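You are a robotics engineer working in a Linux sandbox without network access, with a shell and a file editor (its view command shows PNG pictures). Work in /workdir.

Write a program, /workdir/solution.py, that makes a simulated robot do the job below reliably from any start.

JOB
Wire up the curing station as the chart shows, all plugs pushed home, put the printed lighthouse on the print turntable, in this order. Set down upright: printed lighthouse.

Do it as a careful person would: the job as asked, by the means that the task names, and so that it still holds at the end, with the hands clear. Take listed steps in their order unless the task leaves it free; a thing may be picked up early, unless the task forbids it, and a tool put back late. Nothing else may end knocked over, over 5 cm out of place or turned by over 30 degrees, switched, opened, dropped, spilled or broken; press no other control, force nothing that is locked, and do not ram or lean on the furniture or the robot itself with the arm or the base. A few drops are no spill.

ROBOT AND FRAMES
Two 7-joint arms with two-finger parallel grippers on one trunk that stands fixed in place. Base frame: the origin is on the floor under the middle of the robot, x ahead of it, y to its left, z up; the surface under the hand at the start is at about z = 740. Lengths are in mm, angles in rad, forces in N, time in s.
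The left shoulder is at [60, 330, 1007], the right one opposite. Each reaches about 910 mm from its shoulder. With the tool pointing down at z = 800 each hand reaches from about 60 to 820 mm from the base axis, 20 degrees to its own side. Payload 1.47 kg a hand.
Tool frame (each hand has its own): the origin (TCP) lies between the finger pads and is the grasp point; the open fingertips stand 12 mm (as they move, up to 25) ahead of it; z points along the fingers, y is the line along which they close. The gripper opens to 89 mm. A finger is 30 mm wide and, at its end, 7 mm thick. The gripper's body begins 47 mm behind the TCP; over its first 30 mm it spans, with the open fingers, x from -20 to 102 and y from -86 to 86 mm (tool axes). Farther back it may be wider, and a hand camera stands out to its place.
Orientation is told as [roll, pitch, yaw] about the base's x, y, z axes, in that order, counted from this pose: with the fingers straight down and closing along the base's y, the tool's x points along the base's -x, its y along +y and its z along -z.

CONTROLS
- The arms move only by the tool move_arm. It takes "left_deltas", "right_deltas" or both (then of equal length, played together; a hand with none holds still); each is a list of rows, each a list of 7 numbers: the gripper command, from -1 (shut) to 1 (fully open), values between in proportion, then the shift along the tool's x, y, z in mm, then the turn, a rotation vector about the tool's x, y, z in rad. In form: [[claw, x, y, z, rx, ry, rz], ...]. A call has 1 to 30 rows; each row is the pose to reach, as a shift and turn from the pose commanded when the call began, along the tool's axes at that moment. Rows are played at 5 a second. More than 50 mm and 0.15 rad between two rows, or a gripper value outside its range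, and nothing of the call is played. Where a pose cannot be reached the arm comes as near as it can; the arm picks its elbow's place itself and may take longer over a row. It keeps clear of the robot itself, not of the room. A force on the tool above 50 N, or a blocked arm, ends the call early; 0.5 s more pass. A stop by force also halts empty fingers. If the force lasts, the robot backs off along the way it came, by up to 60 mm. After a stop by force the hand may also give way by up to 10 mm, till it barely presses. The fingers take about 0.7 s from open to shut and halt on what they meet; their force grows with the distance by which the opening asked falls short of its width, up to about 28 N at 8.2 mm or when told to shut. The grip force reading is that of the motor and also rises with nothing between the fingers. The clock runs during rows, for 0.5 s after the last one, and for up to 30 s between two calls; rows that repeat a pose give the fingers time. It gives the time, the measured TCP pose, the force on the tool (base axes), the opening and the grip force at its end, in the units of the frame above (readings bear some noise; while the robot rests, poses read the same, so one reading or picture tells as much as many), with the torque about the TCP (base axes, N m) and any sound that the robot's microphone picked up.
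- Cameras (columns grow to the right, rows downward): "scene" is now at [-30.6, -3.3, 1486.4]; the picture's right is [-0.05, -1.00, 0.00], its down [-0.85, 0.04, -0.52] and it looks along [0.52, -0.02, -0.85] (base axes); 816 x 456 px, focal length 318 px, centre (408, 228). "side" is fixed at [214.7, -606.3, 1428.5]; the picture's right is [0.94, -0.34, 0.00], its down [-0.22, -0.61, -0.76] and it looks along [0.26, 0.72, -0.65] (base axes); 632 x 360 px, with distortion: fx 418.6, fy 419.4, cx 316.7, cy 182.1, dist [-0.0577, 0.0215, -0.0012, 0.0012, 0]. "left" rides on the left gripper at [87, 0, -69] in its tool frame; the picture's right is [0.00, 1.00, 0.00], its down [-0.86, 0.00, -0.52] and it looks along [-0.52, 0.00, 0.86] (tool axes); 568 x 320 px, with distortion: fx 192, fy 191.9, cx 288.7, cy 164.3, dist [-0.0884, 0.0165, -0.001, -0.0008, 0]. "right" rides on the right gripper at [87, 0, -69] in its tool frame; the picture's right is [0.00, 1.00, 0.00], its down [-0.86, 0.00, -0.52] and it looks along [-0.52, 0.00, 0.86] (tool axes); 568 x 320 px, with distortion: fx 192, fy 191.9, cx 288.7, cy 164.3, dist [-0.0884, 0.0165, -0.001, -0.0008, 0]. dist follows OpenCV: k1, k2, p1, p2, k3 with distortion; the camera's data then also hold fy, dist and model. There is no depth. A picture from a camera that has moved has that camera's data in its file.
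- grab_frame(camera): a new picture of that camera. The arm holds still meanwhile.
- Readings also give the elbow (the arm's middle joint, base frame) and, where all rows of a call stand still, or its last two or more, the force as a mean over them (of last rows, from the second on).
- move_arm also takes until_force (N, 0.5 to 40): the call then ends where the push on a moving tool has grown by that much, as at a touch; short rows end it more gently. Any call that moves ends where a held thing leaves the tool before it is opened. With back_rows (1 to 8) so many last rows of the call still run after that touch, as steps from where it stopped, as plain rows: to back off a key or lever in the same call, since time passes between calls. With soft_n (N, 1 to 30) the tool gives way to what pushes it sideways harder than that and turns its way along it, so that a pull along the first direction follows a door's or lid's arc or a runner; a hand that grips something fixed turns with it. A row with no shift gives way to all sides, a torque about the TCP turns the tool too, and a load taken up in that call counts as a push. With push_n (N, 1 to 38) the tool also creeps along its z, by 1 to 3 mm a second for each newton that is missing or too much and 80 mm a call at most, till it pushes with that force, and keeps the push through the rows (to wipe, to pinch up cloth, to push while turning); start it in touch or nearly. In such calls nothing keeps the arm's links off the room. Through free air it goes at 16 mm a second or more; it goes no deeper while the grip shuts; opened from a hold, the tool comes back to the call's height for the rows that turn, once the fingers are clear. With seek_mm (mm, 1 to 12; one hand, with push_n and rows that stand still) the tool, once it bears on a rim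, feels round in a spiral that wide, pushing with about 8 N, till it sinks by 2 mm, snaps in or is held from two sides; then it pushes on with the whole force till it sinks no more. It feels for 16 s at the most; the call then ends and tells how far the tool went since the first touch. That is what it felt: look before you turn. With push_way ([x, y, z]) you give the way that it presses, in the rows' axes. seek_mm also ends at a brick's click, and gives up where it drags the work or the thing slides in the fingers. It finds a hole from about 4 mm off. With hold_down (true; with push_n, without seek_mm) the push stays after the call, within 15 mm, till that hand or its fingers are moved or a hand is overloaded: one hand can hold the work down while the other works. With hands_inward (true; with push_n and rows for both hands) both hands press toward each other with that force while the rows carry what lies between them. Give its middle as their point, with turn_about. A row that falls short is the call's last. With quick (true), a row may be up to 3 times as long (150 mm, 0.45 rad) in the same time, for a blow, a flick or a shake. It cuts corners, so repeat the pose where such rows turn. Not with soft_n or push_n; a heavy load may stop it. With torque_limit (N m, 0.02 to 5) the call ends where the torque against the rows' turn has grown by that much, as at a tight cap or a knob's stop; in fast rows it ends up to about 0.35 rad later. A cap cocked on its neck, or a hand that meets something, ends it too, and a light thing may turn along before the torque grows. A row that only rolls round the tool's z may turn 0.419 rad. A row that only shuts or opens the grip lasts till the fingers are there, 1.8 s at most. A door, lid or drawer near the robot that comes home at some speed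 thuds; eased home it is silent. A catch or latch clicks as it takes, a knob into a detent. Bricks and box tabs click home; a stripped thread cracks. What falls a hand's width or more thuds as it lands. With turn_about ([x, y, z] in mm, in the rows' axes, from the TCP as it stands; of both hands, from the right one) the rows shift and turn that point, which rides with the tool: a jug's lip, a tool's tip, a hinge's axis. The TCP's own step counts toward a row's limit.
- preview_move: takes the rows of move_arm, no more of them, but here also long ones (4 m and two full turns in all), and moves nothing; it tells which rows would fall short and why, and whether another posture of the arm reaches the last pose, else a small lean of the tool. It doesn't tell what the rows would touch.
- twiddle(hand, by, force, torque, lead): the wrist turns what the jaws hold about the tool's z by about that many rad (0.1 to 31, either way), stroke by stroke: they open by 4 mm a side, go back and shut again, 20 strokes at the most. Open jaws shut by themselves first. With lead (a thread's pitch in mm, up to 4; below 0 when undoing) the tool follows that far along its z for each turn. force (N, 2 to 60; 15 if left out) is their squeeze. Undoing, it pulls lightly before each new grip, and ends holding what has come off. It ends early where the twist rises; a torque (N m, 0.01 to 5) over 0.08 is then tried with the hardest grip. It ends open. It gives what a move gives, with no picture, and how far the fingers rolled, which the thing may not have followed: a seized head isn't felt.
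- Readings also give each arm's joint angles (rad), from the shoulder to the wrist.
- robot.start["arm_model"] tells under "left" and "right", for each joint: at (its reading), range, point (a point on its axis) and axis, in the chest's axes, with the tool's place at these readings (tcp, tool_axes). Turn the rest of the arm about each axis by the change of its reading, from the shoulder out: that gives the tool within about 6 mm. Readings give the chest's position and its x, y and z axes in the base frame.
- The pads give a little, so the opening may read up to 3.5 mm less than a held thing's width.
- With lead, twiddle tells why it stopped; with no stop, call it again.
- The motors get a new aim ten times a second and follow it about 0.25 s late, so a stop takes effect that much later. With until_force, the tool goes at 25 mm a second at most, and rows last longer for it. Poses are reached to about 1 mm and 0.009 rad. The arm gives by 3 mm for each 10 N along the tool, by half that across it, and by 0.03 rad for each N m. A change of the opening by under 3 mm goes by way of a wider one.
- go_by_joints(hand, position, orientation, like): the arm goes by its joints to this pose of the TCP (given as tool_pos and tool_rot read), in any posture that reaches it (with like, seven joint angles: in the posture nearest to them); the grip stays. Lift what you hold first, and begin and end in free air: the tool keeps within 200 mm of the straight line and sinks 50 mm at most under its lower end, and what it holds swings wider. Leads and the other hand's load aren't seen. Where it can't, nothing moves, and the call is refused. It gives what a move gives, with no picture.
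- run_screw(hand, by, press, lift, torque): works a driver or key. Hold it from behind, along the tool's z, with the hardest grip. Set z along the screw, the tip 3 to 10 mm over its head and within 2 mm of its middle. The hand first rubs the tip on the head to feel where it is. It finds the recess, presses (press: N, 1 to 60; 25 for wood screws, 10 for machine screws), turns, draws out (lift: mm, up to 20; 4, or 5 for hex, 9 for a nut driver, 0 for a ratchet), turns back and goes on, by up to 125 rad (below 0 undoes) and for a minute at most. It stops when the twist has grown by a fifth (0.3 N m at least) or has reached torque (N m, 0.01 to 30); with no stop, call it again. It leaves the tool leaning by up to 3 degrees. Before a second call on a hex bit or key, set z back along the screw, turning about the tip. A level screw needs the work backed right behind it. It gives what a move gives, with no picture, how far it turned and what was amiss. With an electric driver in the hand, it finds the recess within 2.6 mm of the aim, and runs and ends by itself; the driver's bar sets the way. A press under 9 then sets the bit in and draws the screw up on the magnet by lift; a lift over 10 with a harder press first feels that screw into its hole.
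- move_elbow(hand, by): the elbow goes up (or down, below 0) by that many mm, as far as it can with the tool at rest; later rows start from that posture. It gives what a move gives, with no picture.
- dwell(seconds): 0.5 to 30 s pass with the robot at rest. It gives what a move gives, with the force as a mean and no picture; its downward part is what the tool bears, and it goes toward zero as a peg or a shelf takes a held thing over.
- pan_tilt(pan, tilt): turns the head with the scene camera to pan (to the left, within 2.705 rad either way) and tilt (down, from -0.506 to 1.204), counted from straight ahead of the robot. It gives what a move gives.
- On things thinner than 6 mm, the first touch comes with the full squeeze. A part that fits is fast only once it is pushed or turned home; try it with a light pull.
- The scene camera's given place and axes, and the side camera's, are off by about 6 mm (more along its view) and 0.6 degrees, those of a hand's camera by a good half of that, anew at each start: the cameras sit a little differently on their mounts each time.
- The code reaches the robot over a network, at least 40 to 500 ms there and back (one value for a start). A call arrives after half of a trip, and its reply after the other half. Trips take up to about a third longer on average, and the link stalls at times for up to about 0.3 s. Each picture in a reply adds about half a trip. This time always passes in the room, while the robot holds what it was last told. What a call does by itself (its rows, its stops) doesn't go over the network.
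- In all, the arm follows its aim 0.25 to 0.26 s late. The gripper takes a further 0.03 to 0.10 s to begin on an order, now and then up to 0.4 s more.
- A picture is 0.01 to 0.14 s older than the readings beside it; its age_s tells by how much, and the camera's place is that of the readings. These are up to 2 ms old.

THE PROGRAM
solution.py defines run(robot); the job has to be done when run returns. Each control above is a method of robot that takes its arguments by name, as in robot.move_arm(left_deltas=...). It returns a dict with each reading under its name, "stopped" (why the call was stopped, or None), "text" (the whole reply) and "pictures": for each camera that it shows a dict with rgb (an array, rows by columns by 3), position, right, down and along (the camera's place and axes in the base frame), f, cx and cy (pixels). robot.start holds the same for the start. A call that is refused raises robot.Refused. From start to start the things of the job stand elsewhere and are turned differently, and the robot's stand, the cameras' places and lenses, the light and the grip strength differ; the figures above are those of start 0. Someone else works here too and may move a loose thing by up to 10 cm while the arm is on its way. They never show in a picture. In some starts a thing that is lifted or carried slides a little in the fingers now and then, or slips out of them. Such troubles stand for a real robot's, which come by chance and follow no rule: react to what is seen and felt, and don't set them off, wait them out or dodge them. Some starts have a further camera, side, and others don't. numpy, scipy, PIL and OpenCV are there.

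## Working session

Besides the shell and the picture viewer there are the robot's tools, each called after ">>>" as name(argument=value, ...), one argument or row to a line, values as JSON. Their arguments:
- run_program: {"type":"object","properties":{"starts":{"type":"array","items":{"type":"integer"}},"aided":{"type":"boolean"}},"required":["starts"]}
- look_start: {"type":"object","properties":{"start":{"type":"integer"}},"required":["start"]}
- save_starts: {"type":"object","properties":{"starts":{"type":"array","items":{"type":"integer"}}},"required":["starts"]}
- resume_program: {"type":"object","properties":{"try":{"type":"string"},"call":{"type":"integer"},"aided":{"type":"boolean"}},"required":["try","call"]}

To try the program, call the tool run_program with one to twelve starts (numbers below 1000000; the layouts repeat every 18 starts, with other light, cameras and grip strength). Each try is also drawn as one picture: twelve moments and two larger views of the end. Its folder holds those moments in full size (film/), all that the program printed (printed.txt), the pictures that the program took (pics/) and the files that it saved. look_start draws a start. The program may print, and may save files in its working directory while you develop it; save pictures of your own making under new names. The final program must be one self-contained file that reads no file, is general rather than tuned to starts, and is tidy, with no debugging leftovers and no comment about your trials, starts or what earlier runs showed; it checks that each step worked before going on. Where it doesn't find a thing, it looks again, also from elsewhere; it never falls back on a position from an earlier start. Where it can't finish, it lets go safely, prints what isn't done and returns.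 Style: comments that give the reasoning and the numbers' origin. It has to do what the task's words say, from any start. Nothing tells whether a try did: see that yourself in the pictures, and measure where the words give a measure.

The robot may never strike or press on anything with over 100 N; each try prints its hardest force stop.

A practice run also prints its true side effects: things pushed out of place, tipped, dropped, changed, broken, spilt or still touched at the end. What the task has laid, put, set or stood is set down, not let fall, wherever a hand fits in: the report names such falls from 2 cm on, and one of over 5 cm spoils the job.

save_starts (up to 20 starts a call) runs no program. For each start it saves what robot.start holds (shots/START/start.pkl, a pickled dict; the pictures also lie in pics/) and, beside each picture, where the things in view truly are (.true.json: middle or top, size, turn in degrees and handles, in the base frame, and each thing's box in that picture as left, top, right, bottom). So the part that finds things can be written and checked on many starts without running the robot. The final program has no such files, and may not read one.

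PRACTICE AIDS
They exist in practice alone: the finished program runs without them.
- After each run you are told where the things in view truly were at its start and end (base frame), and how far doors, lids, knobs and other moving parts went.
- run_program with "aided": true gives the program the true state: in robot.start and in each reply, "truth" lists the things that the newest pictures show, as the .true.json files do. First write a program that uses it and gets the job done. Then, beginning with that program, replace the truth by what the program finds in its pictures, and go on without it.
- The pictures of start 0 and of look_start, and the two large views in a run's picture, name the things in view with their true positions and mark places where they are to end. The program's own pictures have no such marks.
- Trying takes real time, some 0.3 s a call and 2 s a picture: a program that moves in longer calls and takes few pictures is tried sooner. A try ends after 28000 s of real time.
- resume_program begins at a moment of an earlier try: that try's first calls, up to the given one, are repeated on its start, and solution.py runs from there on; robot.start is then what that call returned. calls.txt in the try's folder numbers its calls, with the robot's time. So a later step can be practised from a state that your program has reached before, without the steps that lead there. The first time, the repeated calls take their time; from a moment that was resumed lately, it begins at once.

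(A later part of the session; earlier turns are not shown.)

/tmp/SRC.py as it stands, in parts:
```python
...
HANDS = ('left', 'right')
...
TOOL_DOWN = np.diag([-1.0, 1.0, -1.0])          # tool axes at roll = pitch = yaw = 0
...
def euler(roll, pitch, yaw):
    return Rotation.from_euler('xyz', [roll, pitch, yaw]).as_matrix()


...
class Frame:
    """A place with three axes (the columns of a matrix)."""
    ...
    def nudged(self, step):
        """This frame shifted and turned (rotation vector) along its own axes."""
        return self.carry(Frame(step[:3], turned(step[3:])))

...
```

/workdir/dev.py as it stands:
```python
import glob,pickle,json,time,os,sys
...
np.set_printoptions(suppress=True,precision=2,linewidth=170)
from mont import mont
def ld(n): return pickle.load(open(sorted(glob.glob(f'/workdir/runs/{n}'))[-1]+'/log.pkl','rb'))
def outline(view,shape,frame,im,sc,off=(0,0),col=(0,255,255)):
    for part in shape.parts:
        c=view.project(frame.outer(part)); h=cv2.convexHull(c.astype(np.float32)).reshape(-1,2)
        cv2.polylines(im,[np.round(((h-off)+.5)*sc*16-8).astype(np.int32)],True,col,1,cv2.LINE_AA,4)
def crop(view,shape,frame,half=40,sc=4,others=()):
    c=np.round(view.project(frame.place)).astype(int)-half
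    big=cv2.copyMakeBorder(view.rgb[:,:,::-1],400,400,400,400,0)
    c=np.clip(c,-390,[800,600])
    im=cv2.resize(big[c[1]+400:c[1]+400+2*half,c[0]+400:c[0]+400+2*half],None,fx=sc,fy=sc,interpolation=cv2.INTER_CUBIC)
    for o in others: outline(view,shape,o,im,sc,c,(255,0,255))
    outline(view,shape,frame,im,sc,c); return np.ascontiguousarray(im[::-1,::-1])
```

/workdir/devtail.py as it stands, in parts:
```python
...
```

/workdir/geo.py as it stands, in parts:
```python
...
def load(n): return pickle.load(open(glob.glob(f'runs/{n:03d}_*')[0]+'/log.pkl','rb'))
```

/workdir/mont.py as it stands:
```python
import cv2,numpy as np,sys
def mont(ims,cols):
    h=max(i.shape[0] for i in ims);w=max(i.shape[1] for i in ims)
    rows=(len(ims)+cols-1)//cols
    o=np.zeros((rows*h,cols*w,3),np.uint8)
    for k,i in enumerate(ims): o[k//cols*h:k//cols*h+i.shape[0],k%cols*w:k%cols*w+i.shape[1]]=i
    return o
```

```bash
        """Grips round the gallery of a lighthouse that stands at base, the easiest first."""
        toward = self.arms.station[hand].outer(base) - [60.0, 330.0 * SIDE[hand], 0.0]
        ahead = np.arctan2(toward[1], toward[0]) if lean > 0.2 else 0.0
        grips = [grip_frame(base + (self.GALLERY + 4.0) * UP, ahead + SIDE[hand] * turn, lean) for turn in (0, 0.5, -0.5, 1.0)]
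        return [grip for grip in grips if clears_station(grip)]

    def plan(self, tower, goal):
        """Hand, grip and grip at the goal; a leaning hand reaches farther."""
        for lean in (LEAN, 0.3, 0.5, 0.65):
            for hand in sorted(HANDS, key=lambda hand: self.stretch(hand, tower.place)):
                if max(self.stretch(hand, tower.place), self.stretch(hand, goal)) > 730 + 247 * np.sin(lean):
                    continue
                for grip, end in itertools.product(self.grips(hand, tower.place, lean)[:2], self.grips(hand, goal, lean)[:2]):
                    way = [raised(grip, 90.0), grip, raised(grip, 90.0), raised(end, 30.0), raised(end, -12.0)]
                    if self.arms.reaches(self.arms.alone(hand, way)):
                        return hand, grip, end
        return None

    def carry(self, tower, hand, grip, end):
        """Takes the standing lighthouse and sets it down by touch."""
        arms = self.arms
        held = grip.relate(tower)
        arms.opening[hand] = self.OPENING
        arms.move_alone(hand, at_height(grip, TRAVEL_Z), raised(grip, 55.0))
        for _ in range(2):      # from above, and again with the fingers round it
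            view = arms.look(hand)
            now = fit_shape([view], 'purple', TOWER, tower, (0, 10, 10, 0, 0, 0), (12.0, 4.0))
            dbg('   tower', now, round(likeness([view], 'purple', TOWER, now), 2))  #dbg
            if likeness([view], 'purple', TOWER, now) < 0.6 or norm(now.place - tower.place) > 15.0:
                raise Trouble('the lighthouse is no longer where it was')
            grip, tower = Frame(grip.place + now.place - tower.place, grip.axes), now
            if arms.move(hand, at_height(grip, arms.grip(hand).place[2]), grip, step=5.0, until_force=3.0):
                raise Trouble('the fingers met something beside the lighthouse')
        arms.set_fingers(hand, 0.0)
        if not 17.0 < arms.gap(hand) < 31.0:
            raise Trouble('the fingers did not close on the lighthouse')
        # It goes just over the plugs, and rises only before the boxes: a fall is then a short one.
        low = grip.place[2] + 22.0
        way = [at_height(grip, low), at_height(end, low)]
        if end.place[0] > 0:
            front = [at_height(Frame([min(frame.place[0], -130.0), *frame.place[1:]], frame.axes), low + 15.0) for frame in way]
            way = [way[0], *front, at_height(front[1], end.place[2] + 16.0), raised(end, 16.0)]
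        arms.move(hand, *way, step=18.0)
        dbg_truth(self.arms, 'lighthouse', hand); arms.look(hand); dbg_truth(self.arms, 'lighthouse', hand)  #dbg
        if not arms.move(hand, raised(end, 8.0), raised(end, -8.0), step=2.0, until_force=2.5):
            raise Trouble('the lighthouse met nothing to stand on')
        arms.set_fingers(hand, self.OPENING)
        here = arms.grip(hand)
        arms.move(hand, raised(here, 55.0), step=15.0)
        view = arms.look(hand)
        goal = Frame([*end.carry(held).place[:2], end.carry(held).place[2]], UPRIGHT)
        now = fit_shape([view], 'purple', TOWER, goal, (0, 10, 10, 0, 0, 0))
        dbg('   tower set', now, round(likeness([view], 'purple', TOWER, now), 2)); dbg_truth(self.arms, 'lighthouse')  #dbg
        if likeness([view], 'purple', TOWER, now) < 0.62 or norm(now.place - goal.place) > 14.0:
            raise Trouble('the lighthouse does not stand where it was set down')

    def let_go(self):
        for hand in HANDS:
            here = self.arms.grip(hand)
            try:
                if self.arms.opening[hand] == 0.0 and self.arms.gap(hand) > 10.0:
                    self.arms.move(hand, at_height(here, self.GALLERY - 5.0), step=4.0, until_force=2.5)
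                if here.place[2] < TRAVEL_Z + 20:
                    self.arms.set_fingers(hand, self.OPENING)
                    self.arms.move(hand, raised(self.arms.grip(hand), 55.0), step=15.0)
            except Trouble as trouble:
                print(f'While letting go: {trouble}.')

    def bring(self, onto_turntable):
        """Stands the lighthouse on the turntable, or else aside, where no lead can sweep it over."""
        for _ in range(8):
            try:
                tower, view = self.find()
                if tower.rise < 1.0:
                    raise Trouble('the lighthouse lies on its side')
                if not onto_turntable and tower.place[1] > self.ASIDE:
                    return
                goal = self.TURNTABLE if onto_turntable else self.bare_spot(view, -200.0, self.ASIDE + 28.0)
                plan = self.plan(tower, goal)
                if plan:
                    return self.carry(tower, *plan)
                # Neither arm reaches both places, so it changes hands by way of the bench.
                plan = self.plan(tower, self.bare_spot(view, -260.0, 0.0))
                if plan:
                    self.carry(tower, *plan)
            except Trouble as trouble:
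                print(f'Trying anew: {trouble}.')
                self.let_go()
        raise Trouble('the lighthouse could not be moved')


def run(robot):
    arms = Arms(robot)
    try:
        wiring, lighthouse = Wiring(arms, get_bearings(arms)), Lighthouse(arms)
        lighthouse.bring(onto_turntable=False)
        wiring.run()
        lighthouse.bring(onto_turntable=True)
        arms.move_both({hand: lighthouse.rise(hand) + [arms.parked(hand)] for hand in HANDS})
        print('Done.')
    except Trouble as trouble:
        print(f'Giving up: {trouble}.')
E
cat > devtail.py <<'E'


# ================= development only
import pickle as _pickle, time as _time, traceback as _tb
Frame.__repr__ = lambda f: '(%.1f %.1f %.1f y%.0f r%.0f)' % (*f.place, np.degrees(f.yaw), np.degrees(f.rise))
_STATE = {'truth': None, 'lines': []}
def dbg(*a):
    _STATE['lines'].append(' '.join(str(x) for x in a))
def dbg_move(arms, ways, options):
    r = arms.reading
    h = list(ways)[0]
    dbg('     #%d t%.0f' % (_STATE.get('calls', 0), r['clock']), h[0], 'to', ways[h][-1], '->', arms.grip(h), 'F', r[h + '_wrist_force'], 'gap', r[h + '_finger_gap'],
        {k: v for k, v in options.items() if k != 'push_way'} or '', (r['stopped'] or '')[:75].replace('the force on the tool changed by as much as was ask', 'TOUCH'),
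        {k: v for k, v in r.items() if not k.startswith(('left_', 'right_', 'chest', 'head', 'text', 'truth', 'pictures', 'clock', 'stopped', 'left joints', 'right joints', 'stops'))} or '')
def true_frame(t):
    s = _STATE['station']
    if 'plug' in t['name']:
        return s.relate(Frame(t['centre'], euler(0, np.radians(t['tilt'] - 90), np.radians(t['yaw'] + 90))))
    return s.relate(Frame(t['centre'], euler(0, np.radians(t['tilt'] - 90), np.radians(t['yaw']))))
def dbg_truth(arms, what='plug', hand=None):
    if not _STATE['truth']: return
    _STATE.setdefault('station', arms.station['right'])
    out = []
    for t in _STATE['truth']:
        if what in t['name'] and 'lead' not in t['name'] and ('plug' in t['name'] or what == 'lighthouse'):
            f = true_frame(t)
            if hand:
                f = arms.grip(hand).relate(f)
                if norm(f.place) > 50: continue
            out.append(t['name'][0] + repr(f))
    dbg('      TRUE', *out)
class _Proxy:
    def __init__(s, robot):
        s._r = robot; s.start = robot.start; s.Refused = robot.Refused; s.log = [('start', {}, robot.start)]
    def __getattr__(s, name):
        def call(**kw):
            _STATE['calls'] = _STATE.get('calls', 0) + 1
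            r = getattr(s._r, name)(**kw)
            if name == 'grab_frame':
                old = _STATE['truth'] if s.log[-1][0] == 'grab_frame' and _STATE['truth'] else []
                _STATE['truth'] = r.get('truth') and r['truth'] + [t for t in old if all(t['name'] != u['name'] or t.get('centre') != u.get('centre') for u in r['truth'])]
                dbg('     #%d PIC' % _STATE['calls'], kw['camera'])
            s.log.append((name, kw, r))
            return r
        return call
_run, _print = run, print
def print(*a):
    dbg('>>', *a); _print(*a)
def run(robot):
    p = _Proxy(robot); t0 = _time.process_time()
    try:
        _run(p)
    except Exception:
        dbg(_tb.format_exc()); _print(_tb.format_exc()[-900:])
    finally:
        _print('cpu %.0f s, calls %d' % (_time.process_time() - t0, len(p.log)))
        open('dbg.txt', 'w').write('\n'.join(_STATE['lines']) + '\n')
        slim = [(n, kw, {k: ({c: {a: b for a, b in q.items() if a != 'rgb'} for c, q in v.items()} if k == 'pictures' else v) for k, v in r.items()}) for n, kw, r in p.log]
        _pickle.dump(slim, open('calls.pkl', 'wb'))
E
cat > build.py <<'E'
import glob,sys,re
src=''.join(open(f).read() for f in sorted(glob.glob('/workdir/src/*.py')))
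if sys.argv[1]=='dev': src+=open('/workdir/devtail.py').read()
else: src=''.join(l for l in src.splitlines(True) if not l.rstrip().endswith('#dbg'))
compile(src,'solution.py','exec')
open('/workdir/solution.py','w').write(src); print(len(src.splitlines()),'lines')
E
python3 - <<'E'
s=open('/workdir/dev.py').read()
s=s.replace("""exec(compile(''.join(open(f).read() for f in sorted(glob.glob('/workdir/src/*.py'))),'SRC','exec'))""",
"""_src=''.join(open(f).read() for f in sorted(glob.glob('/workdir/src/*.py')))+open('/workdir/devtail.py').read()
open('/tmp/SRC.py','w').write(_src); exec(compile(_src,'/tmp/SRC.py','exec')); print=_print""")
open('/workdir/dev.py','w').write(s)
E
python3 build.py dev
cat > t.py <<'E'
from dev import *
dbg=print
for run in ('005_start0','005_start7'):
    L=ld(run); v=View(L[0]['pic']); st=find_station(v)
    fr={};mo={};al=[]
    for h in HANDS:
        vs=[View(l['pic']) for l in L if l['tag']=='cal' and l['cam']==h]
        fr[h],mo[h]=calibrate(vs,shift_station(vs[0],st)); al+=vs
    S={'red':[290,69],'blue':[170,-23],'green':[23,-170],'yellow':[-69,-290]}
    t0=time.time(); s=Survey([al[0],al[4]],S); print(time.time()-t0,s.filled)
    _STATE['station']=fr['right']
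    print([(t['name'][0],true_frame(t)) for t in L[0]['truth'] if 'plug' in t['name']])
    t0=time.time()
    for c in LEADS:
        for p in s.loose[c]:
            g=Grasp(s.views,p); print(c,p,g.cost,p.relate(g.entry),g.covered)
    print(time.time()-t0)
    t0=time.time(); find_tower([View(L[10]['pic'],fr['left'],mo['left'])]); print(time.time()-t0)
E
python3 t.py
```

```text
1258 lines
6.164431571960449 set()Traceback (most recent call last):
  File "/workdir/t.py", line 11, in <module>
    _STATE['station']=fr['right']
    ^^^^^^
NameError: name '_STATE' is not defined
```

```bash
cd /workdir; sed -i 's/_STATE/STATE/g' devtail.py t.py; sed -i 's/^dbg=print/import dev; dev.dbg=print/' t.py; python3 t.py; python3 build.py dev
```

```text
   red (-190.5 -52.6 7.2 y2 r-0) 0.97
   red (-191.9 12.9 7.1 y1 r0) 0.96
   yellow (-54.4 -44.5 7.3 y1 r1) 0.94
   yellow (-52.7 -110.2 7.2 y2 r1) 0.94
   green (-74.6 -224.8 7.1 y16 r0) 0.92
   green (-92.9 -161.4 7.2 y16 r1) 0.93
   blue (-118.5 253.9 7.4 y18 r2) 0.9
   blue (-98.5 190.9 7.2 y17 r1) 0.89
6.992089509963989 set()
[('r', (-193.0 12.9 7.0 y1 r0)), ('r', (-192.0 -53.1 7.0 y1 r0)), ('g', (-94.0 -162.1 7.0 y16 r0)), ('g', (-75.0 -225.1 7.0 y16 r0)), ('b', (-119.0 253.9 7.0 y18 r0)), ('b', (-99.0 190.9 7.0 y18 r0)), ('y', (-55.0 -44.1 7.0 y1 r0)), ('y', (-53.0 -110.1 7.0 y1 r0))]
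red (-190.5 -52.6 7.2 y2 r-0) 4.0 (-7.0 0.0 23.4 y0 r5) True
red (-191.9 12.9 7.1 y1 r0) 1.2 (29.2 0.1 23.4 y0 r5) True
yellow (-52.7 -110.2 7.2 y2 r1) 0.0 (-6.7 -0.0 20.5 y-0 r5) False
yellow (-54.4 -44.5 7.3 y1 r1) 0.85 (8.4 -0.0 23.4 y-0 r5) False
green (-92.9 -161.4 7.2 y16 r1) 0.0 (-6.8 0.0 20.4 y0 r5) True
green (-74.6 -224.8 7.1 y16 r0) 0.0 (-6.8 0.0 20.4 y0 r5) False
blue (-118.5 253.9 7.4 y18 r2) 0.0 (-6.3 0.0 20.9 y0 r5) False
blue (-98.5 190.9 7.2 y17 r1) 0.75 (2.5 0.0 23.6 y0 r5) False
1.1316494941711426
   tower [((-257.2 298.3 -0.0 y0 r90), 0.87)]
0.9945731163024902
   red (-101.6 75.1 7.4 y-39 r0) 0.93
   red (-59.9 126.4 7.2 y-39 r1) 0.92
   yellow (-111.4 -91.5 7.2 y-36 r1) 0.91
   yellow (-73.1 -38.0 7.3 y-36 r1) 0.91
   green (-126.4 -226.5 7.5 y13 r0) 0.86
   green (-142.1 -162.6 7.7 y13 r1) 0.87
   blue (-99.3 245.8 7.5 y31 r1) 0.9
   blue (-63.1 192.8 8.0 y32 r-0) 0.9
5.882791519165039 set()
[('r', (-60.8 127.1 7.0 y-39 r0)), ('r', (-102.8 75.1 7.0 y-39 r1)), ('g', (-142.8 -163.0 7.0 y14 r0)), ('g', (-126.7 -227.0 7.0 y14 r0)), ('b', (-99.9 246.1 7.0 y31 r0)), ('b', (-63.9 193.1 8.0 y32 r2)), ('y', (-73.8 -36.9 7.0 y-36 r0)), ('y', (-112.8 -91.0 7.0 y-36 r0))]
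red (-101.6 75.1 7.4 y-39 r0) 0.0 (-6.9 -0.0 20.3 y-0 r5) False
red (-59.9 126.4 7.2 y-39 r1) 0.75 (2.5 -0.0 23.6 y-0 r5) False
yellow (-111.4 -91.5 7.2 y-36 r1) 0.08659307161966945 (-6.7 -0.0 20.5 y-0 r5) False
yellow (-73.1 -38.0 7.3 y-36 r1) 0.0 (-6.6 -0.0 20.6 y-0 r5) False
green (-142.1 -162.6 7.7 y13 r1) 0.0 (-6.5 0.0 20.7 y0 r5) True
green (-126.4 -226.5 7.5 y13 r0) 0.0 (-6.9 0.0 20.3 y0 r5) False
blue (-63.1 192.8 8.0 y32 r-0) 0.0 (-7.1 -0.0 20.1 y-0 r5) False
blue (-99.3 245.8 7.5 y31 r1) 0.0 (-6.6 -0.0 20.6 y-0 r5) False
0.7918567657470703
   tower [((-118.2 364.2 0.0 y0 r90), 0.9)]
0.3776545524597168
1258 lines
```

>>> run_program(
  starts=[0,7,9],
  aided=true,
)

```text
start 0: the program ran to its end; ended at 1419 s after 675 calls; force stops 0; side effects: none; picture: runs/006_start0/film.png
truly, at the start (base frame, mm): red lead middle [275.0, -8.0, 742.0]; red plug middle [391.0, 28.0, 747.0], turned -89.0 degrees; red plug middle [392.0, -38.0, 747.0], turned -89.0 degrees; green lead middle [388.0, -211.0, 743.0]; green plug middle [490.0, -147.0, 747.0], turned -74.0 degrees; green plug middle [509.0, -210.0, 747.0], turned -74.0 degrees; blue lead middle [364.0, 202.0, 743.0]; blue plug middle [465.0, 269.0, 747.0], turned -72.0 degrees; blue plug middle [485.0, 206.0, 747.0], turned -72.0 degrees; yellow lead middle [415.0, -64.0, 745.0]; yellow plug middle [529.0, -29.0, 747.0], turned -89.0 degrees; yellow plug middle [531.0, -95.0, 747.0], turned -89.0 degrees; printed lighthouse middle [326.0, 312.0, 770.0], turned -150.0 degrees; print turntable top [625.0, -155.0, 816.0], turned -90.0 degrees; enamel pot middle [328.0, 480.0, 761.0], turned -90.0 degrees; long mould wall middle [461.0, -445.0, 773.0], turned -90.0 degrees
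truly, at the end (base frame, mm): red lead middle [378.0, -64.0, 746.0]; red plug middle [450.0, 21.0, 747.0], turned -97.0 degrees; red plug middle [440.0, -75.0, 747.0], turned 48.0 degrees; green lead middle [429.0, -155.0, 763.0]; green plug middle [458.0, -43.0, 748.0], turned -71.0 degrees; green plug middle [569.0, -156.0, 776.0], turned -88.0 degrees; blue lead middle [464.0, 72.0, 758.0]; blue plug middle [568.0, 184.0, 776.0], turned -86.0 degrees; blue plug middle [568.0, -9.0, 776.0], turned -88.0 degrees; yellow lead middle [420.0, -109.0, 774.0]; yellow plug middle [499.0, -54.0, 752.0], turned -90.0 degrees; yellow plug middle [385.0, -153.0, 747.0], turned -107.0 degrees; printed lighthouse middle [354.0, 403.0, 770.0], turned -153.0 degrees; print turntable top [625.0, -155.0, 816.0], turned -90.0 degrees; short mould wall middle [369.0, -446.0, 773.0], turned -90.0 degrees; short mould wall middle [415.0, -445.0, 773.0], turned -90.0 degrees
The yellow plug did not go in.
The yellow plug did not go in.
Trying anew: the yellow plug is no longer where it was.
Trying anew: stopped in row 1 (right hand): it sank and bears again, or is held from two sides; the commanded pose is now the measured one.
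Trying anew: stopped in row 1 (right hand): it sank and bears again, or is held from two sides; the commanded pose is now the measured one.
The yellow plug did not go in.
The yellow plug did not go in.
Trying anew: stopped in row 1 (right hand): it sank and bears again, or is held from two sides; the commanded pose is now the measured one.
Trying anew: stopped in row 1 (right hand): it sank and bears again, or is held from two sides; the commanded pose is now the measured one.
The yellow plug did not go in.
The yellow plug did not go in.
Trying anew: the red plug is not between the fingers.
The yellow plug did not go in.
The yellow plug did not go in.
The red plug did not go in.
The yellow plug did not go in.
The yellow plug did not go in.
Trying anew: the fingers met something over the green plug.
The yellow plug did not go in.
Trying anew: stopped in row 1 (right hand): it sank and bears again, or is held from two sides; the commanded pose is now the measured one.
Trying anew: stopped in row 1 (right hand): it sank and bears again, or is held from two sides; the commanded pose is now the measured one.
Trying anew: stopped in row 1 (right hand): it sank and bears again, or is held from two sides; the commanded pose is now the measured one.
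The yellow plug did not go in.
The yellow plug did not go in.
Trying anew: the red plug is no longer where it was.
Trying anew: the yellow plug is no longer where it was.
Trying anew: stopped in row 1 (left hand): it sank and bears again, or is held from two sides; the commanded pose is now the measured one.
Giving up: the wiring does not come right.
cpu 211 s, calls 676

start 7: the program ran to its end; ended at 1444 s after 673 calls; force stops 2, the hardest at 50 N; side effects: none; picture: runs/006_start7/film.png
truly, at the start (base frame, mm): red lead middle [362.0, 139.0, 744.0]; red plug middle [473.0, 92.0, 747.0], turned -129.0 degrees; red plug middle [431.0, 40.0, 747.0], turned -129.0 degrees; green lead middle [286.0, -257.0, 743.0]; green plug middle [391.0, -198.0, 747.0], turned -76.0 degrees; green plug middle [407.0, -262.0, 747.0], turned -76.0 degrees; blue lead middle [353.0, 124.0, 745.0]; blue plug middle [434.0, 211.0, 747.0], turned -59.0 degrees; blue plug middle [470.0, 158.0, 748.0], turned -58.0 degrees; yellow lead middle [346.0, -32.0, 743.0]; yellow plug middle [460.0, -72.0, 747.0], turned -126.0 degrees; yellow plug middle [421.0, -126.0, 747.0], turned -126.0 degrees; printed lighthouse middle [415.0, 328.0, 770.0], turned 93.0 degrees; print turntable top [576.0, -205.0, 816.0], turned -90.0 degrees; red tape gun middle [462.0, 449.0, 769.0], turned 10.0 degrees; enamel pot middle [278.0, 430.0, 761.0], turned -90.0 degrees
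truly, at the end (base frame, mm): red lead middle [436.0, 48.0, 774.0]; red plug middle [520.0, 176.0, 748.0], turned 47.0 degrees; red plug middle [517.0, 33.0, 776.0], turned -87.0 degrees; green lead middle [383.0, -76.0, 751.0]; green plug middle [519.0, -12.0, 776.0], turned -90.0 degrees; green plug middle [451.0, -204.0, 747.0], turned -123.0 degrees; blue lead middle [456.0, 22.0, 783.0]; blue plug middle [518.0, 134.0, 776.0], turned -87.0 degrees; blue plug middle [519.0, -58.0, 776.0], turned -90.0 degrees; yellow lead middle [390.0, -184.0, 749.0]; yellow plug middle [519.0, -104.0, 776.0], turned -90.0 degrees; yellow plug middle [456.0, -328.0, 747.0], turned -128.0 degrees; printed lighthouse middle [415.0, 328.0, 770.0], turned 93.0 degrees; print turntable top [576.0, -205.0, 816.0], turned -90.0 degrees; long mould wall middle [457.0, -495.0, 773.0], turned -90.0 degrees; long mould wall middle [411.0, -495.0, 773.0], turned -90.0 degrees
Trying anew: stopped in row 1 (right hand): it sank and bears again, or is held from two sides; the commanded pose is now the measured one.
Trying anew: stopped in row 1 (right hand): it sank and bears again, or is held from two sides; the commanded pose is now the measured one.
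The green plug did not go in.
The yellow plug did not go in.
Trying anew: stopped in row 1 (right hand): it sank and bears again, or is held from two sides; the commanded pose is now the measured one.
Trying anew: stopped in row 1 (right hand): it sank and bears again, or is held from two sides; the commanded pose is now the measured one.
Trying anew: stopped in row 1 (right hand): it sank and bears again, or is held from two sides; the commanded pose is now the measured one.
Trying anew: stopped in row 1 (right hand): it sank and bears again, or is held from two sides; the commanded pose is now the measured one.
The yellow plug did not go in.
The yellow plug did not go in.
Trying anew: stopped in row 1 (right hand): it sank and bears again, or is held from two sides; the commanded pose is now the measured one.
The yellow plug did not go in.
The yellow plug did not go in.
Trying anew: stopped in row 1 (right hand): it sank and bears again, or is held from two sides; the commanded pose is now the measured one.
Trying anew: stopped in row 1 (left hand): it sank and bears again, or is held from two sides; the commanded pose is now the measured one.
The blue plug did not go in.
The blue plug did not go in.
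Trying anew: stopped in row 1 (right hand): it sank and bears again, or is held from two sides; the commanded pose is now the measured one.
Trying anew: stopped in row 1 (right hand): it sank and bears again, or is held from two sides; the commanded pose is now the measured one.
Trying anew: the blue plug is no longer where it was.
Trying anew: the blue plug is not between the fingers.
Trying anew: the blue plug is not between the fingers.
Trying anew: stopped in row 1 (right hand): the force on the tool passed its limit at 50 N (the readings are from after the stop); the commanded pose is now the measured one.
Trying anew: stopped in row 1 (right hand): the force on the tool passed its limit at 50 N (the readings are from after the stop); the commanded pose is now the measured one.
Trying anew: stopped in row 1 (right hand): it sank and bears again, or is held from two sides; the commanded pose is now the measured one.
Giving up: the wiring does not come right.
cpu 235 s, calls 674

start 9: the program ran to its end; ended at 753 s after 399 calls; force stops 1, the hardest at 55 N; side effects: cure yellow lead b is still touched; picture: runs/006_start9/film.png
truly, at the start (base frame, mm): red lead middle [259.0, 121.0, 743.0]; red plug middle [373.0, 161.0, 747.0], turned -86.0 degrees; red plug middle [377.0, 95.0, 747.0], turned -86.0 degrees; green lead middle [294.0, -128.0, 743.0]; green plug middle [413.0, -106.0, 747.0], turned -96.0 degrees; green plug middle [406.0, -172.0, 747.0], turned -96.0 degrees; blue lead middle [329.0, 296.0, 743.0]; blue plug middle [449.0, 284.0, 747.0], turned -112.0 degrees; blue plug middle [424.0, 222.0, 747.0], turned -112.0 degrees; yellow lead middle [309.0, -35.0, 743.0]; yellow plug middle [405.0, 38.0, 747.0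], turned -68.0 degrees; yellow plug middle [429.0, -23.0, 747.0], turned -68.0 degrees; printed lighthouse middle [369.0, 384.0, 770.0], turned -177.0 degrees; print turntable top [576.0, -105.0, 816.0], turned -90.0 degrees; red tape gun middle [462.0, 549.0, 769.0], turned 10.0 degrees; enamel pot middle [278.0, 530.0, 761.0], turned -90.0 degrees
truly, at the end (base frame, mm): red lead middle [420.0, 227.0, 759.0]; red plug middle [519.0, 355.0, 776.0], turned -90.0 degrees; red plug middle [519.0, 134.0, 776.0], turned -90.0 degrees; green lead middle [413.0, -9.0, 757.0]; green plug middle [519.0, 88.0, 776.0], turned -90.0 degrees; green plug middle [519.0, -105.0, 776.0], turned -90.0 degrees; blue lead middle [430.0, 175.0, 753.0]; blue plug middle [514.0, 324.0, 747.0], turned -49.0 degrees; blue plug middle [519.0, 42.0, 776.0], turned -90.0 degrees; yellow lead middle [344.0, -49.0, 812.0]; yellow plug middle [519.0, -4.0, 776.0], turned -90.0 degrees; yellow plug middle [331.0, -132.0, 922.0], turned -90.0 degrees; printed lighthouse middle [332.0, 454.0, 770.0], turned -178.0 degrees; print turntable top [576.0, -105.0, 816.0], turned -90.0 degrees; short mould wall middle [319.0, -395.0, 773.0], turned -90.0 degrees; short mould wall middle [365.0, -395.0, 773.0], turned -90.0 degrees
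The yellow plug did not go in.
Trying anew: stopped in row 1 (right hand): it sank and bears again, or is held from two sides; the commanded pose is now the measured one.
Trying anew: stopped in row 1 (right hand): it sank and bears again, or is held from two sides; the commanded pose is now the measured one.
Trying anew: stopped in row 3 (right hand): the force on the tool passed its limit at 55 N (the readings are from after the stop); the commanded pose is now the measured one.
Trying anew: stopped in row 1 (left hand): it sank and bears again, or is held from two sides; the commanded pose is now the measured one.
Trying anew: stopped in row 1 (right hand): it sank and bears again, or is held from two sides; the commanded pose is now the measured one.
Trying anew: stopped in row 1 (right hand): it sank and bears again, or is held from two sides; the commanded pose is now the measured one.
Trying anew: stopped in row 1 (right hand): it sank and bears again, or is held from two sides; the commanded pose is now the measured one.
The yellow plug did not go in.
Trying anew: stopped in row 1 (right hand): it sank and bears again, or is held from two sides; the commanded pose is now the measured one.
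Trying anew: stopped in row 1 (left hand): it sank and bears again, or is held from two sides; the commanded pose is now the measured one.
The yellow plug did not go in.
 part in (layers[:2], layers[2:]))
    ^^^^^^^^^
  File "solution.py", line 598, in <genexpr>
    low, high = (ndimage.uniform_filter(np.max(part, 0), 2) for part in (layers[:2], layers[2:]))
                                        ~~~~~~^^^^^^^^^
    return _wrapreduction(a, np.maximum, 'max', axis, None, out,
                          keepdims=keepdims, initial=initial, where=where)
    return ufunc.reduce(obj, axis, dtype, out, **passkwargs)
           ~~~~~~~~~~~~^^^^^^^^^^^^^^^^^^^^^^^^^^^^^^^^^^^^^
ValueError: zero-size array to reduction operation maximum which has no identity

cpu 109 s, calls 400
```

```bash
cd /workdir; sed -n 1,175p runs/006_start0/dbg.txt | grep -v 'PIC\|preview' | cut -c1-210
```

```text
     #1 t3 l to (330.0 400.0 1050.0 y0 r0) -> (331.0 399.2 1048.2 y0 r0) F [-0.5, -0.2, 0.1] gap 88.6   
     #4 t8 l to (-150.0 150.0 140.0 y-23 r29) -> (-153.9 149.8 139.8 y-23 r29) F [-0.6, -0.5, -0.3] gap 0.1   
     #6 t12 l to (-70.0 120.0 98.0 y20 r6) -> (-67.1 121.2 100.5 y20 r6) F [-0.2, 0.4, -0.4] gap 0.1   
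     #8 t15 l to (-110.0 -20.0 160.0 y-11 r-0) -> (-111.4 -22.4 160.2 y-11 r0) F [0.5, 0.3, 0.5] gap 0.1   
     #10 t17 l to (-90.0 60.0 98.0 y0 r20) -> (-88.5 63.7 97.3 y-0 r20) F [0.1, -0.1, 0.3] gap 0.1   
     #12 t20 l to (-175.0 260.0 175.0 y0 r0) -> (-173.2 257.2 174.4 y-0 r0) F [0.2, 0.6, -0.5] gap 0.1   
left (582.3 15.7 739.9 y-0 r-0) [ 4.461e+00  3.545e+00 -3.280e-01 -3.000e-03 -0.000e+00 -4.000e-03]
     #13 t22 r to (-150.0 -150.0 140.0 y23 r29) -> (-149.8 -148.1 138.6 y23 r29) F [-0.3, 0.9, -0.5] gap 0.0   
     #15 t26 r to (-70.0 -120.0 98.0 y-20 r6) -> (-69.4 -121.2 98.4 y-20 r6) F [0.4, -0.1, 1.2] gap 0.0   
     #17 t28 r to (-110.0 20.0 160.0 y11 r0) -> (-111.3 18.4 157.1 y11 r-0) F [0.5, -0.2, -0.2] gap 0.0   
     #19 t30 r to (-90.0 -60.0 98.0 y0 r20) -> (-91.8 -59.6 98.4 y-0 r20) F [0.6, 0.8, 0.0] gap 0.0   
     #21 t33 r to (-175.0 -260.0 175.0 y0 r0) -> (-173.8 -259.2 176.6 y0 r0) F [-0.4, 0.2, 0.7] gap 0.0   
right (584.3 13.9 740.7 y-0 r-0) [ 2.137e+00  3.973e+00  5.831e+00 -1.000e-03  6.000e-03  5.000e-03]
     #22 t35 l to (-175.0 280.0 185.0 y0 r0) -> (-175.8 280.0 185.7 y0 r-0) F [-0.3, -0.8, 0.1] gap 0.1   
   tower [((-257.3 297.3 -0.0 y0 r90), 0.92)]
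      TRUE p(-259.5 297.1 29.3 y-138 r90)
     #25 t38 l to (-257.3 297.3 100.0 y0 r5) -> (-259.5 297.2 99.3 y0 r5) F [-0.4, 0.1, 0.6] gap 47.6   
   tower (-256.5 296.7 -0.0 y0 r90) 0.88
     #27 t41 l to (-256.5 296.7 45.0 y0 r5) -> (-253.7 295.9 45.0 y0 r5) F [-1.0, 0.5, 0.8] gap 47.6 {'until_force': 3.0}  
   tower (-256.9 296.9 -0.0 y0 r90) 0.91
     #29 t43 l to (-256.9 296.9 45.0 y0 r5) -> (-257.5 296.8 44.4 y0 r5) F [1.2, -0.8, 0.4] gap 47.6 {'until_force': 3.0}  
     #30 t44 l to (-257.5 296.8 44.4 y0 r5) -> (-257.4 296.9 44.5 y0 r5) F [-0.2, 0.1, 0.3] gap 26.3   
     #31 t47 l to (-228.0 386.0 67.0 y0 r5) -> (-225.7 385.8 66.3 y0 r4) F [0.9, -0.1, -1.0] gap 26.3   
      TRUE
      TRUE p(-3.7 0.4 -18.8 y1 r86)
     #33 t50 l to (-228.0 386.0 37.0 y0 r5) -> (-229.3 386.8 48.4 y-0 r5) F [0.2, 0.4, -0.1] gap 26.3 {'until_force': 2.5} stopped in row 12 (left hand): the force on the tool changed by as much as  
     #34 t52 l to (-229.3 386.8 48.4 y-0 r5) -> (-229.3 386.9 48.4 y-0 r5) F [1.0, -0.2, 1.1] gap 48.0   
     #35 t53 l to (-229.3 386.9 103.4 y-0 r5) -> (-229.2 385.8 103.8 y-0 r5) F [0.1, 0.6, 0.2] gap 48.0   
   tower set (-228.8 387.3 0.0 y0 r90) 0.9
      TRUE p(-231.9 388.2 29.3 y-153 r90)
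     #37 t57 l to (-175.0 120.0 175.0 y0 r0) -> (-176.8 122.3 174.6 y-0 r0) F [-0.7, 0.2, 0.4] gap 0.0   
   red (-190.0 -53.3 6.5 y2 r1) 0.95
   red (-191.6 12.5 6.6 y1 r1) 0.95
   yellow (-53.5 -44.7 6.7 y1 r2) 0.93
   yellow (-52.3 -110.0 7.3 y3 r2) 0.88
   green (-73.5 -226.0 6.2 y16 r0) 0.93
   green (-91.8 -162.5 6.2 y16 r1) 0.94
   blue (-97.8 191.4 6.1 y17 r2) 0.92
   blue (-117.7 255.0 5.6 y18 r1) 0.91
SURVEY filled []
      TRUE r(-193.4 13.3 6.3 y1 r0) r(-192.1 -52.7 6.3 y1 r0) g(-93.7 -161.3 6.3 y16 r0) g(-74.4 -224.2 6.3 y16 r0) b(-120.4 254.6 6.3 y18 r0) b(-100.1 191.7 6.3 y18 r0) y(-55.2 -43.1 6.3 y1 r0) y(-52.9 -109.1 
   option red 290.0 grasp 1.1 upset 2.26 failed 0
   option red 69.0 grasp 1.3 upset 2.53 failed 0
   option yellow -69.0 grasp 0.05 upset 1.81 failed 0
   option yellow -290.0 grasp 0.0 upset 0.87 failed 0
   option green 23.0 grasp 0.9 upset 0.93 failed 0
   option green -170.0 grasp 0.0 upset 2.7 failed 0
   option blue 170.0 grasp 0.0 upset 3.18 failed 0
   option blue -23.0 grasp 0.0 upset 2.21 failed 0
STEP right yellow (-52.3 -110.0 7.3 y3 r2) to -290.0 cost 0.95
     #41 t69 r to (-59.3 -110.4 83.0 y3 r7) -> (-61.1 -107.9 88.3 y3 r7) F [-0.7, 0.3, -0.3] gap 24.1   
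   3 views (-52.9 -109.9 7.6 y2 r2)
      TRUE y(-55.2 -43.1 6.3 y1 r0) y(-52.9 -109.1 6.3 y1 r0)
   grasp 0.0 24.0 (-7.0 0.0 20.2 y-0 r5) covered False
     #43 t71 r to (-59.5 -110.1 51.2 y2 r5) -> (-59.2 -109.7 50.1 y2 r5) F [0.8, -0.2, 0.6] gap 24.1   
     #44 t73 r to (-59.5 -110.1 27.2 y2 r5) -> (-59.0 -109.5 26.8 y2 r5) F [-0.6, 0.3, -0.5] gap 24.1 {'until_force': 4.0}  
   before closing (-52.8 -109.5 7.0 y2 r0) 0.95 miss (-0.8 -0.2 0.1 y0 r-0)
     #46 t75 r to (-59.0 -109.5 26.8 y2 r5) -> (-59.1 -109.6 27.0 y1 r5) F [0.3, -0.3, -0.2] gap 13.9   
     #47 t77 r to (-59.1 -109.6 85.0 y1 r5) -> (-59.5 -110.7 85.6 y1 r5) F [-1.3, -0.5, -0.2] gap 13.9   
     #48 t80 r to (-58.3 -290.0 55.8 y0 r5) -> (-57.8 -288.9 53.5 y0 r5) F [0.0, 0.1, 0.6] gap 13.9   
   in hand (4.7 0.0 -20.5 y0 r-5) slip (0.6 -0.4 -0.0 y-0 r-0) 0.91
      TRUE y(3.9 -0.3 -20.6 y0 r-5)
     #50 t82 r to (-34.9 -289.6 55.8 y-0 r5) -> (-37.2 -290.5 55.4 y0 r5) F [-3.4, -0.7, -0.2] gap 13.9   
     #51 t83 r to (-24.9 -289.6 55.8 y-0 r5) -> (-36.9 -290.6 55.2 y-0 r5) F [-3.1, 0.1, 1.2] gap 13.9 {'until_force': 7.0} stopped in row 3 (right hand): the force on the tool changed by as much as  
   SEEK
     #52 t100 r to (-36.9 -290.6 55.2 y-0 r5) -> (-38.2 -287.2 55.1 y-0 r5) F [-7.1, -3.1, -3.1] gap 13.9 {'push_n': 18.0, 'seek_mm': 5.0}  {'the right tool went since the first touch': [-0.7, 3.7, -0.5]}
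   home False depth 17.3
>> The yellow plug did not go in.
     #53 t102 r to (-83.2 -287.2 55.1 y-0 r5) -> (-79.3 -285.2 58.9 y0 r4) F [0.0, -1.2, -0.3] gap 13.9   
     #54 t104 r to (-116.3 -290.0 49.0 y0 r5) -> (-117.6 -290.1 49.2 y0 r5) F [0.4, 1.0, 0.1] gap 13.9   
     #55 t106 r to (-116.3 -290.0 24.0 y0 r5) -> (-114.4 -290.0 26.9 y0 r5) F [0.0, 0.3, 0.6] gap 13.9 {'until_force': 3.0} stopped in row 7 (right hand): the force on the tool changed by as much as  
     #56 t108 r to (-114.4 -290.0 26.9 y0 r5) -> (-115.6 -290.0 27.0 y0 r5) F [0.7, 0.1, 0.0] gap 23.9   
     #57 t109 r to (-115.6 -290.0 67.0 y0 r5) -> (-115.8 -290.1 67.9 y0 r5) F [-0.6, 0.0, 0.1] gap 23.9   
     #58 t111 l to (-175.0 120.0 175.0 y0 r0) -> (-172.5 118.4 176.6 y0 r-0) F [-0.6, 1.0, 0.8] gap 0.0   
   red (-191.8 12.6 7.1 y1 r1) 0.96
   red (-170.2 -134.4 6.8 y-26 r1) 0.94
   yellow (-104.9 -292.4 7.0 y-31 r-0) 0.94
   yellow (-55.2 -49.0 7.0 y38 r0) 0.94
   green (-92.4 -161.9 7.0 y16 r0) 0.94
   green (-74.1 -225.2 7.1 y15 r0) 0.93
   blue (-118.0 254.5 6.0 y18 r1) 0.91
   blue (-98.0 191.1 6.5 y17 r1) 0.91
SURVEY filled []
      TRUE r(-193.4 13.3 6.3 y1 r0) r(-171.8 -133.6 6.3 y-26 r0) g(-93.7 -161.3 6.3 y16 r0) g(-74.4 -224.2 6.3 y16 r0) b(-120.4 254.6 6.3 y18 r0) b(-100.1 191.7 6.3 y18 r0) y(-57.2 -48.1 6.3 y38 r0) y(-105.2 -2
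   option red 290.0 grasp 0.0 upset 2.68 failed 0
   option red 69.0 grasp 0.7 upset 2.53 failed 0
   option yellow -69.0 grasp 0.0 upset 0.85 failed 0
   option yellow -290.0 grasp 0.0 upset 0.85 failed 0
   option green 23.0 grasp 0.1 upset 0.93 failed 0
   option green -170.0 grasp 0.0 upset 2.68 failed 0
   option blue 170.0 grasp 0.0 upset 3.18 failed 0
   option blue -23.0 grasp 0.0 upset 2.21 failed 0
STEP right yellow (-104.9 -292.4 7.0 y-31 r-0) to -290.0 cost 0.87
     #62 t122 r to (-111.0 -288.8 82.2 y-31 r4) -> (-110.6 -287.4 81.8 y-31 r4) F [-1.0, -0.5, 0.0] gap 23.9   
   3 views (-105.1 -291.3 7.9 y-31 r0)
      TRUE y(-57.2 -48.1 6.3 y38 r0) y(-105.2 -291.3 6.3 y-30 r1)
   grasp 0.0 24.0 (-7.0 0.0 20.2 y0 r5) covered False
     #64 t124 r to (-110.3 -288.1 51.2 y-31 r5) -> (-111.7 -290.1 48.4 y-31 r5) F [-0.6, 0.3, 0.0] gap 23.9   
     #65 t126 r to (-110.3 -288.1 27.2 y-31 r5) -> (-109.2 -287.1 28.7 y-31 r5) F [-0.5, 0.3, -0.3] gap 23.9 {'until_force': 4.0}  
   before closing (-104.3 -291.6 7.0 y-30 r0) 0.96 miss (-0.5 -1.4 0.0 y0 r-0)
     #67 t127 r to (-109.2 -287.1 28.7 y-31 r5) -> (-109.6 -287.0 28.4 y-31 r5) F [-0.7, -1.2, -0.3] gap 14.3   
     #68 t129 r to (-109.6 -287.0 85.0 y-31 r5) -> (-108.5 -287.5 85.3 y-31 r5) F [-0.9, 0.0, -0.2] gap 14.3   
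     #69 t131 r to (-58.9 -290.0 57.2 y0 r5) -> (-58.0 -286.9 57.9 y-0 r5) F [-0.3, 0.6, 0.2] gap 14.3   
   in hand (5.1 -0.0 -21.9 y0 r-5) slip (-1.9 -0.5 -0.0 y-0 r-0) 0.9
      TRUE y(3.8 -0.2 -24.0 y-1 r-4)
     #71 t133 r to (-33.0 -289.5 57.2 y-0 r5) -> (-36.8 -289.5 55.2 y0 r5) F [-6.5, 0.5, 0.8] gap 14.3   
     #72 t135 r to (-23.0 -289.5 57.2 y-0 r5) -> (-37.4 -290.5 54.7 y0 r5) F [-6.2, 0.4, 0.7] gap 14.3 {'until_force': 7.0} stopped in row 5 (right hand): the force on the tool changed by as much as  
   SEEK
     #73 t152 r to (-37.4 -290.5 54.7 y0 r5) -> (-37.1 -290.9 52.2 y-0 r5) F [-8.0, -0.5, 1.6] gap 14.3 {'push_n': 18.0, 'seek_mm': 5.0}  {'the right tool went since the first touch': [0.5, -0.3, -2.5]}
   home False depth 17.9
>> The yellow plug did not go in.
     #74 t154 r to (-82.1 -290.9 52.2 y-0 r5) -> (-81.4 -290.3 52.5 y0 r4) F [-0.8, 0.1, -0.7] gap 14.3   
     #75 t157 r to (-184.9 -290.0 50.4 y0 r5) -> (-184.4 -287.6 49.9 y0 r5) F [0.2, 0.1, -0.9] gap 14.3   
     #76 t159 r to (-184.9 -290.0 25.4 y0 r5) -> (-184.1 -292.7 28.5 y-0 r5) F [0.6, 0.0, 0.5] gap 14.3 {'until_force': 3.0} stopped in row 7 (right hand): the force on the tool changed by as much as  
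     #77 t160 r to (-184.1 -292.7 28.5 y-0 r5) -> (-184.0 -292.6 28.5 y0 r5) F [-0.2, -0.3, -0.2] gap 24.4   
     #78 t162 r to (-184.0 -292.6 68.5 y0 r5) -> (-184.7 -291.1 68.6 y-0 r5) F [0.0, -0.5, 0.3] gap 24.1   
     #79 t164 l to (-175.0 120.0 175.0 y0 r0) -> (-176.4 120.8 174.2 y0 r-0) F [0.1, 0.5, -0.4] gap 0.0   
   red (-191.7 12.5 7.3 y1 r1) 0.96
   red (-169.7 -135.6 6.9 y-22 r2) 0.94
   yellow (-79.0 -70.4 7.5 y12 r1) 0.93
   yellow (-115.3 -118.3 43.7 y-5 r-7) 0.69
   yellow (-228.6 -406.9 35.0 y101 r-19) 0.57
   green (-74.0 -225.3 7.1 y15 r-0) 0.94
   green (-92.5 -161.9 7.0 y15 r0) 0.92
   blue (-118.3 253.9 6.7 y18 r1) 0.91
   blue (-98.3 190.7 6.9 y17 r1) 0.92
SURVEY filled []
      TRUE r(-193.4 13.3 6.3 y2 r0) r(-170.8 -134.6 6.3 y-22 r0) g(-93.7 -161.3 6.3 y16 r0) g(-74.4 -224.2 6.3 y16 r0) b(-120.4 254.6 6.3 y18 r0) b(-100.1 191.7 6.3 y18 r0) y(-80.1 -69.2 6.3 y12 r0) y(-168.9 -1
   option red 290.0 grasp 0.0 upset 2.67 failed 0
   option red 69.0 grasp 1.05 upset 2.53 failed 0
   option yellow -69.0 grasp 0.0 upset 1.21 failed 0
   option yellow -290.0 grasp 0.0 upset 0.76 failed 0
   option green 23.0 grasp 0.1 upset 0.93 failed 0
   option green -170.0 grasp 0.0 upset 2.84 failed 0
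   option blue 170.0 grasp 0.0 upset 3.17 failed 0
   option blue -23.0 grasp 0.0 upset 1.63 failed 0
STEP right yellow (-115.3 -118.3 43.7 y-5 r-7) to -290.0 cost 0.78
     #83 t178 r to (-122.3 -117.7 118.5 y-5 r-3) -> (-120.0 -116.4 122.8 y-6 r-3) F [0.0, 0.6, 0.2] gap 24.0   {'heard': 'thud'}
>> Trying anew: the yellow plug is no longer where it was.
     #85 t180 r to (-120.0 -116.4 122.8 y-6 r-3) -> (-119.8 -116.6 122.8 y-6 r-3) F [0.0, 0.0, 0.5] gap 24.0   
     #86 t181 r to (-119.8 -116.6 162.8 y-6 r-3) -> (-120.6 -115.5 162.6 y-6 r-3) F [-0.7, 0.0, -0.5] gap 24.0   
     #87 t183 l to (-175.0 120.0 175.0 y0 r0) -> (-175.2 121.5 174.9 y0 r-0) F [0.2, 0.0, 0.0] gap 0.0   
```

```bash
cd /workdir; cat >> dev.py <<'E'
def calls(run):
    d=sorted(glob.glob(f'/workdir/runs/{run}'))[-1]
    return d,pickle.load(open(d+'/calls.pkl','rb'))
def picture(d,C,i):
    (cam,p),=C[i][2]['pictures'].items()
    return cam,dict(p,rgb=cv2.imread(f'{d}/pics/{i:03d}_{cam}.png')[:,:,::-1].copy())
def show(run,idx,sc=1.0,cols=3,box=None):
    d,C=calls(run); ims=[]
    for i in idx:
        cam,p=picture(d,C,i); im=p['rgb'][:,:,::-1]
        if cam in HANDS: im=im[::-1,::-1]
        if box: im=im[box[1]:box[3],box[0]:box[2]]
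        im=cv2.resize(im,None,fx=sc,fy=sc,interpolation=cv2.INTER_CUBIC); cv2.putText(im,f'{i}{cam[0]}',(5,20),0,.7,(255,0,255),2); ims.append(im)
    cv2.imwrite('/workdir/v/s.png',mont(ims,cols))
E
ls runs/006_start0/pics | sed -n 1,16p | tr '\n' ' '; python3 - <<'E'
from dev import *
d,C=calls('006_start0')
def meas(r,h): return Frame(r[h+'_tool_pos'],euler(*r[h+'_tool_rot'])@TOOL_DOWN)
for h,last in (('left',33),('right',51)):
    cmd=meas(C[0][2],h); cmd=Frame(cmd.place,TOOL_DOWN)
    for i,(n,kw,r) in enumerate(C[1:last],1):
        if n=='move_arm' and h+'_deltas' in kw:
            row=np.array(kw[h+'_deltas'][-1][1:]); 
            new=cmd.nudged(row); mv=new.place-cmd.place; cmd=new
            m=meas(r,h); print(h[0],i,'moved',mv.round(0),'err',(m.place-cmd.place).round(1),(1000*Rotation.from_matrix(m.axes@cmd.axes.T).as_rotvec()).round(0),len(kw[h+'_deltas']),kw.get('until_force',''))
show('006_start0',[23,39,42,45,49,63],1.3,2)
E
```

```text
000_left.json 000_left.png 000_right.json 000_right.png 000_scene.json 000_scene.png 000_side.json 000_side.png 003_scene.json 003_scene.png 005_left.json 005_left.png 008_left.json 008_left.png 010_left.json 010_left.png l 1 moved [-61. 152. -43.] err [ 1.1 -0.8 -1.9] [ 0. -4.  2.] 7 
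l 4 moved [ 102. -237. -169.] err [-1.7 -0.7 -1.7] [ 1. -2. -1.] 7 
l 6 moved [ 78. -27. -42.] err [1.2 0.4 0.9] [ 2. -5.  1.] 9 
l 8 moved [ -44. -141.   60.] err [-0.2 -2.1  0.7] [ 2. -5.  2.] 6 
l 10 moved [ 22.  82. -62.] err [1.4 1.8 0.2] [ 4. -4. -0.] 5 
l 12 moved [-81. 197.  77.] err [ 3.  -1.3  0.1] [ 1. -9. -3.] 6 
l 13 moved [-79. 127. 136.] err [ 2.   0.  -0.9] [ 1. -6. -3.] 8 
l 15 moved [ 0. -1.  0.] err [ 1.7  0.2 -1.2] [-1. -3. -3.] 9 
l 17 moved [ 0. -0.  0.] err [ 0.9  0.3 -1.2] [-3. -0. -3.] 6 
l 19 moved [ 1. -0. -0.] err [ 1.2  0.  -0.6] [-1. -2. -3.] 5 
l 22 moved [  77. -104. -126.] err [0.2 0.  0.4] [ 4.  2. -2.] 5 
l 25 moved [-81.  17. -86.] err [-2.1  0.3 -0.1] [-0. -0.  1.] 4 
l 27 moved [  3.  -0. -54.] err [ 0.7 -0.5 -0. ] [-4. -2.  3.] 12 3.0
l 29 moved [-3.  1. -0.] err [ 0.1 -0.6 -0.6] [ 1. -4.  5.] 2 3.0
l 30 moved [0. 0. 0.] err [ 0.2 -0.5 -0.5] [ 1. -4.  5.] 1 
l 31 moved [30. 89. 22.] err [ 2.  -0.6 -1. ] [ 3. -1.  6.] 8 
r 1 moved [-118. -285.    2.] err [2.1 0.9 4.2] [0. 0. 0.] 7 
r 4 moved [-2. -1. -4.] err [2.  0.1 2.6] [0. 0. 0.] 7 
r 6 moved [0. 1. 2.] err [ 0.8 -0.6  2.3] [0. 0. 0.] 9 
r 8 moved [1. 1. 0.] err [0.6 0.1 1.7] [0. 0. 0.] 6 
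r 10 moved [ 0. -1.  1.] err [ 0.5 -0.1  1.4] [0. 0. 0.] 5 
r 13 moved [ 102.  266. -170.] err [ 0.7  1.6 -0.1] [-4. -1. -2.] 8 
r 15 moved [ 80.  21. -41.] err [1.3 0.1 0.4] [ 5. -2.  1.] 9 
r 17 moved [-40. 142.  61.] err [-0.2 -1.9 -1.9] [-5. -2.  1.] 6 
r 19 moved [ 21. -78. -60.] err [-1.8 -1.7 -1.1] [ 0.  1. -3.] 5 
r 21 moved [ -82. -195.   77.] err [-1.2 -0.6  0.6] [ 2. -1.  3.] 5 
r 22 moved [ -80. -155.  133.] err [ 0.4  2.8 -1. ] [ 5. -7.  3.] 5 
r 25 moved [-1. -4.  1.] err [ 0.6  2.3 -0.7] [-4.  0.  3.] 4 
r 37 moved [  79.  295. -133.] err [ 0.9 -0.8 -5.4] [-8.  4.  7.] 8 
r 41 moved [115.  12. -88.] err [-1.4  1.8 -0.7] [-3.  1.  4.] 7 
r 43 moved [  2.  -2. -37.] err [-1.1  2.1 -1.8] [-5. -0.  7.] 4 
r 44 moved [ -0.  -0. -23.] err [-0.7  2.6 -2.2] [-7. -2.  8.] 6 4.0
r 46 moved [0. 0. 0.] err [-0.8  2.5 -2. ] [-7. -2.  0.] 1 
r 47 moved [ 0. -0. 58.] err [-1.3  1.8 -1.3] [-7. -1.  0.] 6 
r 48 moved [   0. -179.  -31.] err [-0.7  2.7 -2.5] [-3. -3.  2.] 11 
r 50 moved [23. -1.  2.] err [-3.   1.9 -2.8] [  0. -10.   3.] 3 [ WARN:0@1.590] global loadsave.cpp:275 findDecoder imread_('/workdir/runs/006_start0/pics/023_left.png'): can't open/read file: check file path/integrity
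Traceback (most recent call last):
  File "<stdin>", line 11, in <module>
  File "/workdir/dev.py", line 27, in show
    cam,p=picture(d,C,i); im=p['rgb'][:,:,::-1]
          ~~~~~~~^^^^^^^
  File "/workdir/dev.py", line 23, in picture
    return cam,dict(p,rgb=cv2.imread(f'{d}/pics/{i:03d}_{cam}.png')[:,:,::-1].copy())
                          ~~~~~~~~~~~~~~~~~~~~~~~~~~~~~~~~~~~~~~~~~^^^^^^^^^^
TypeError: 'NoneType' object is not subscriptable
```

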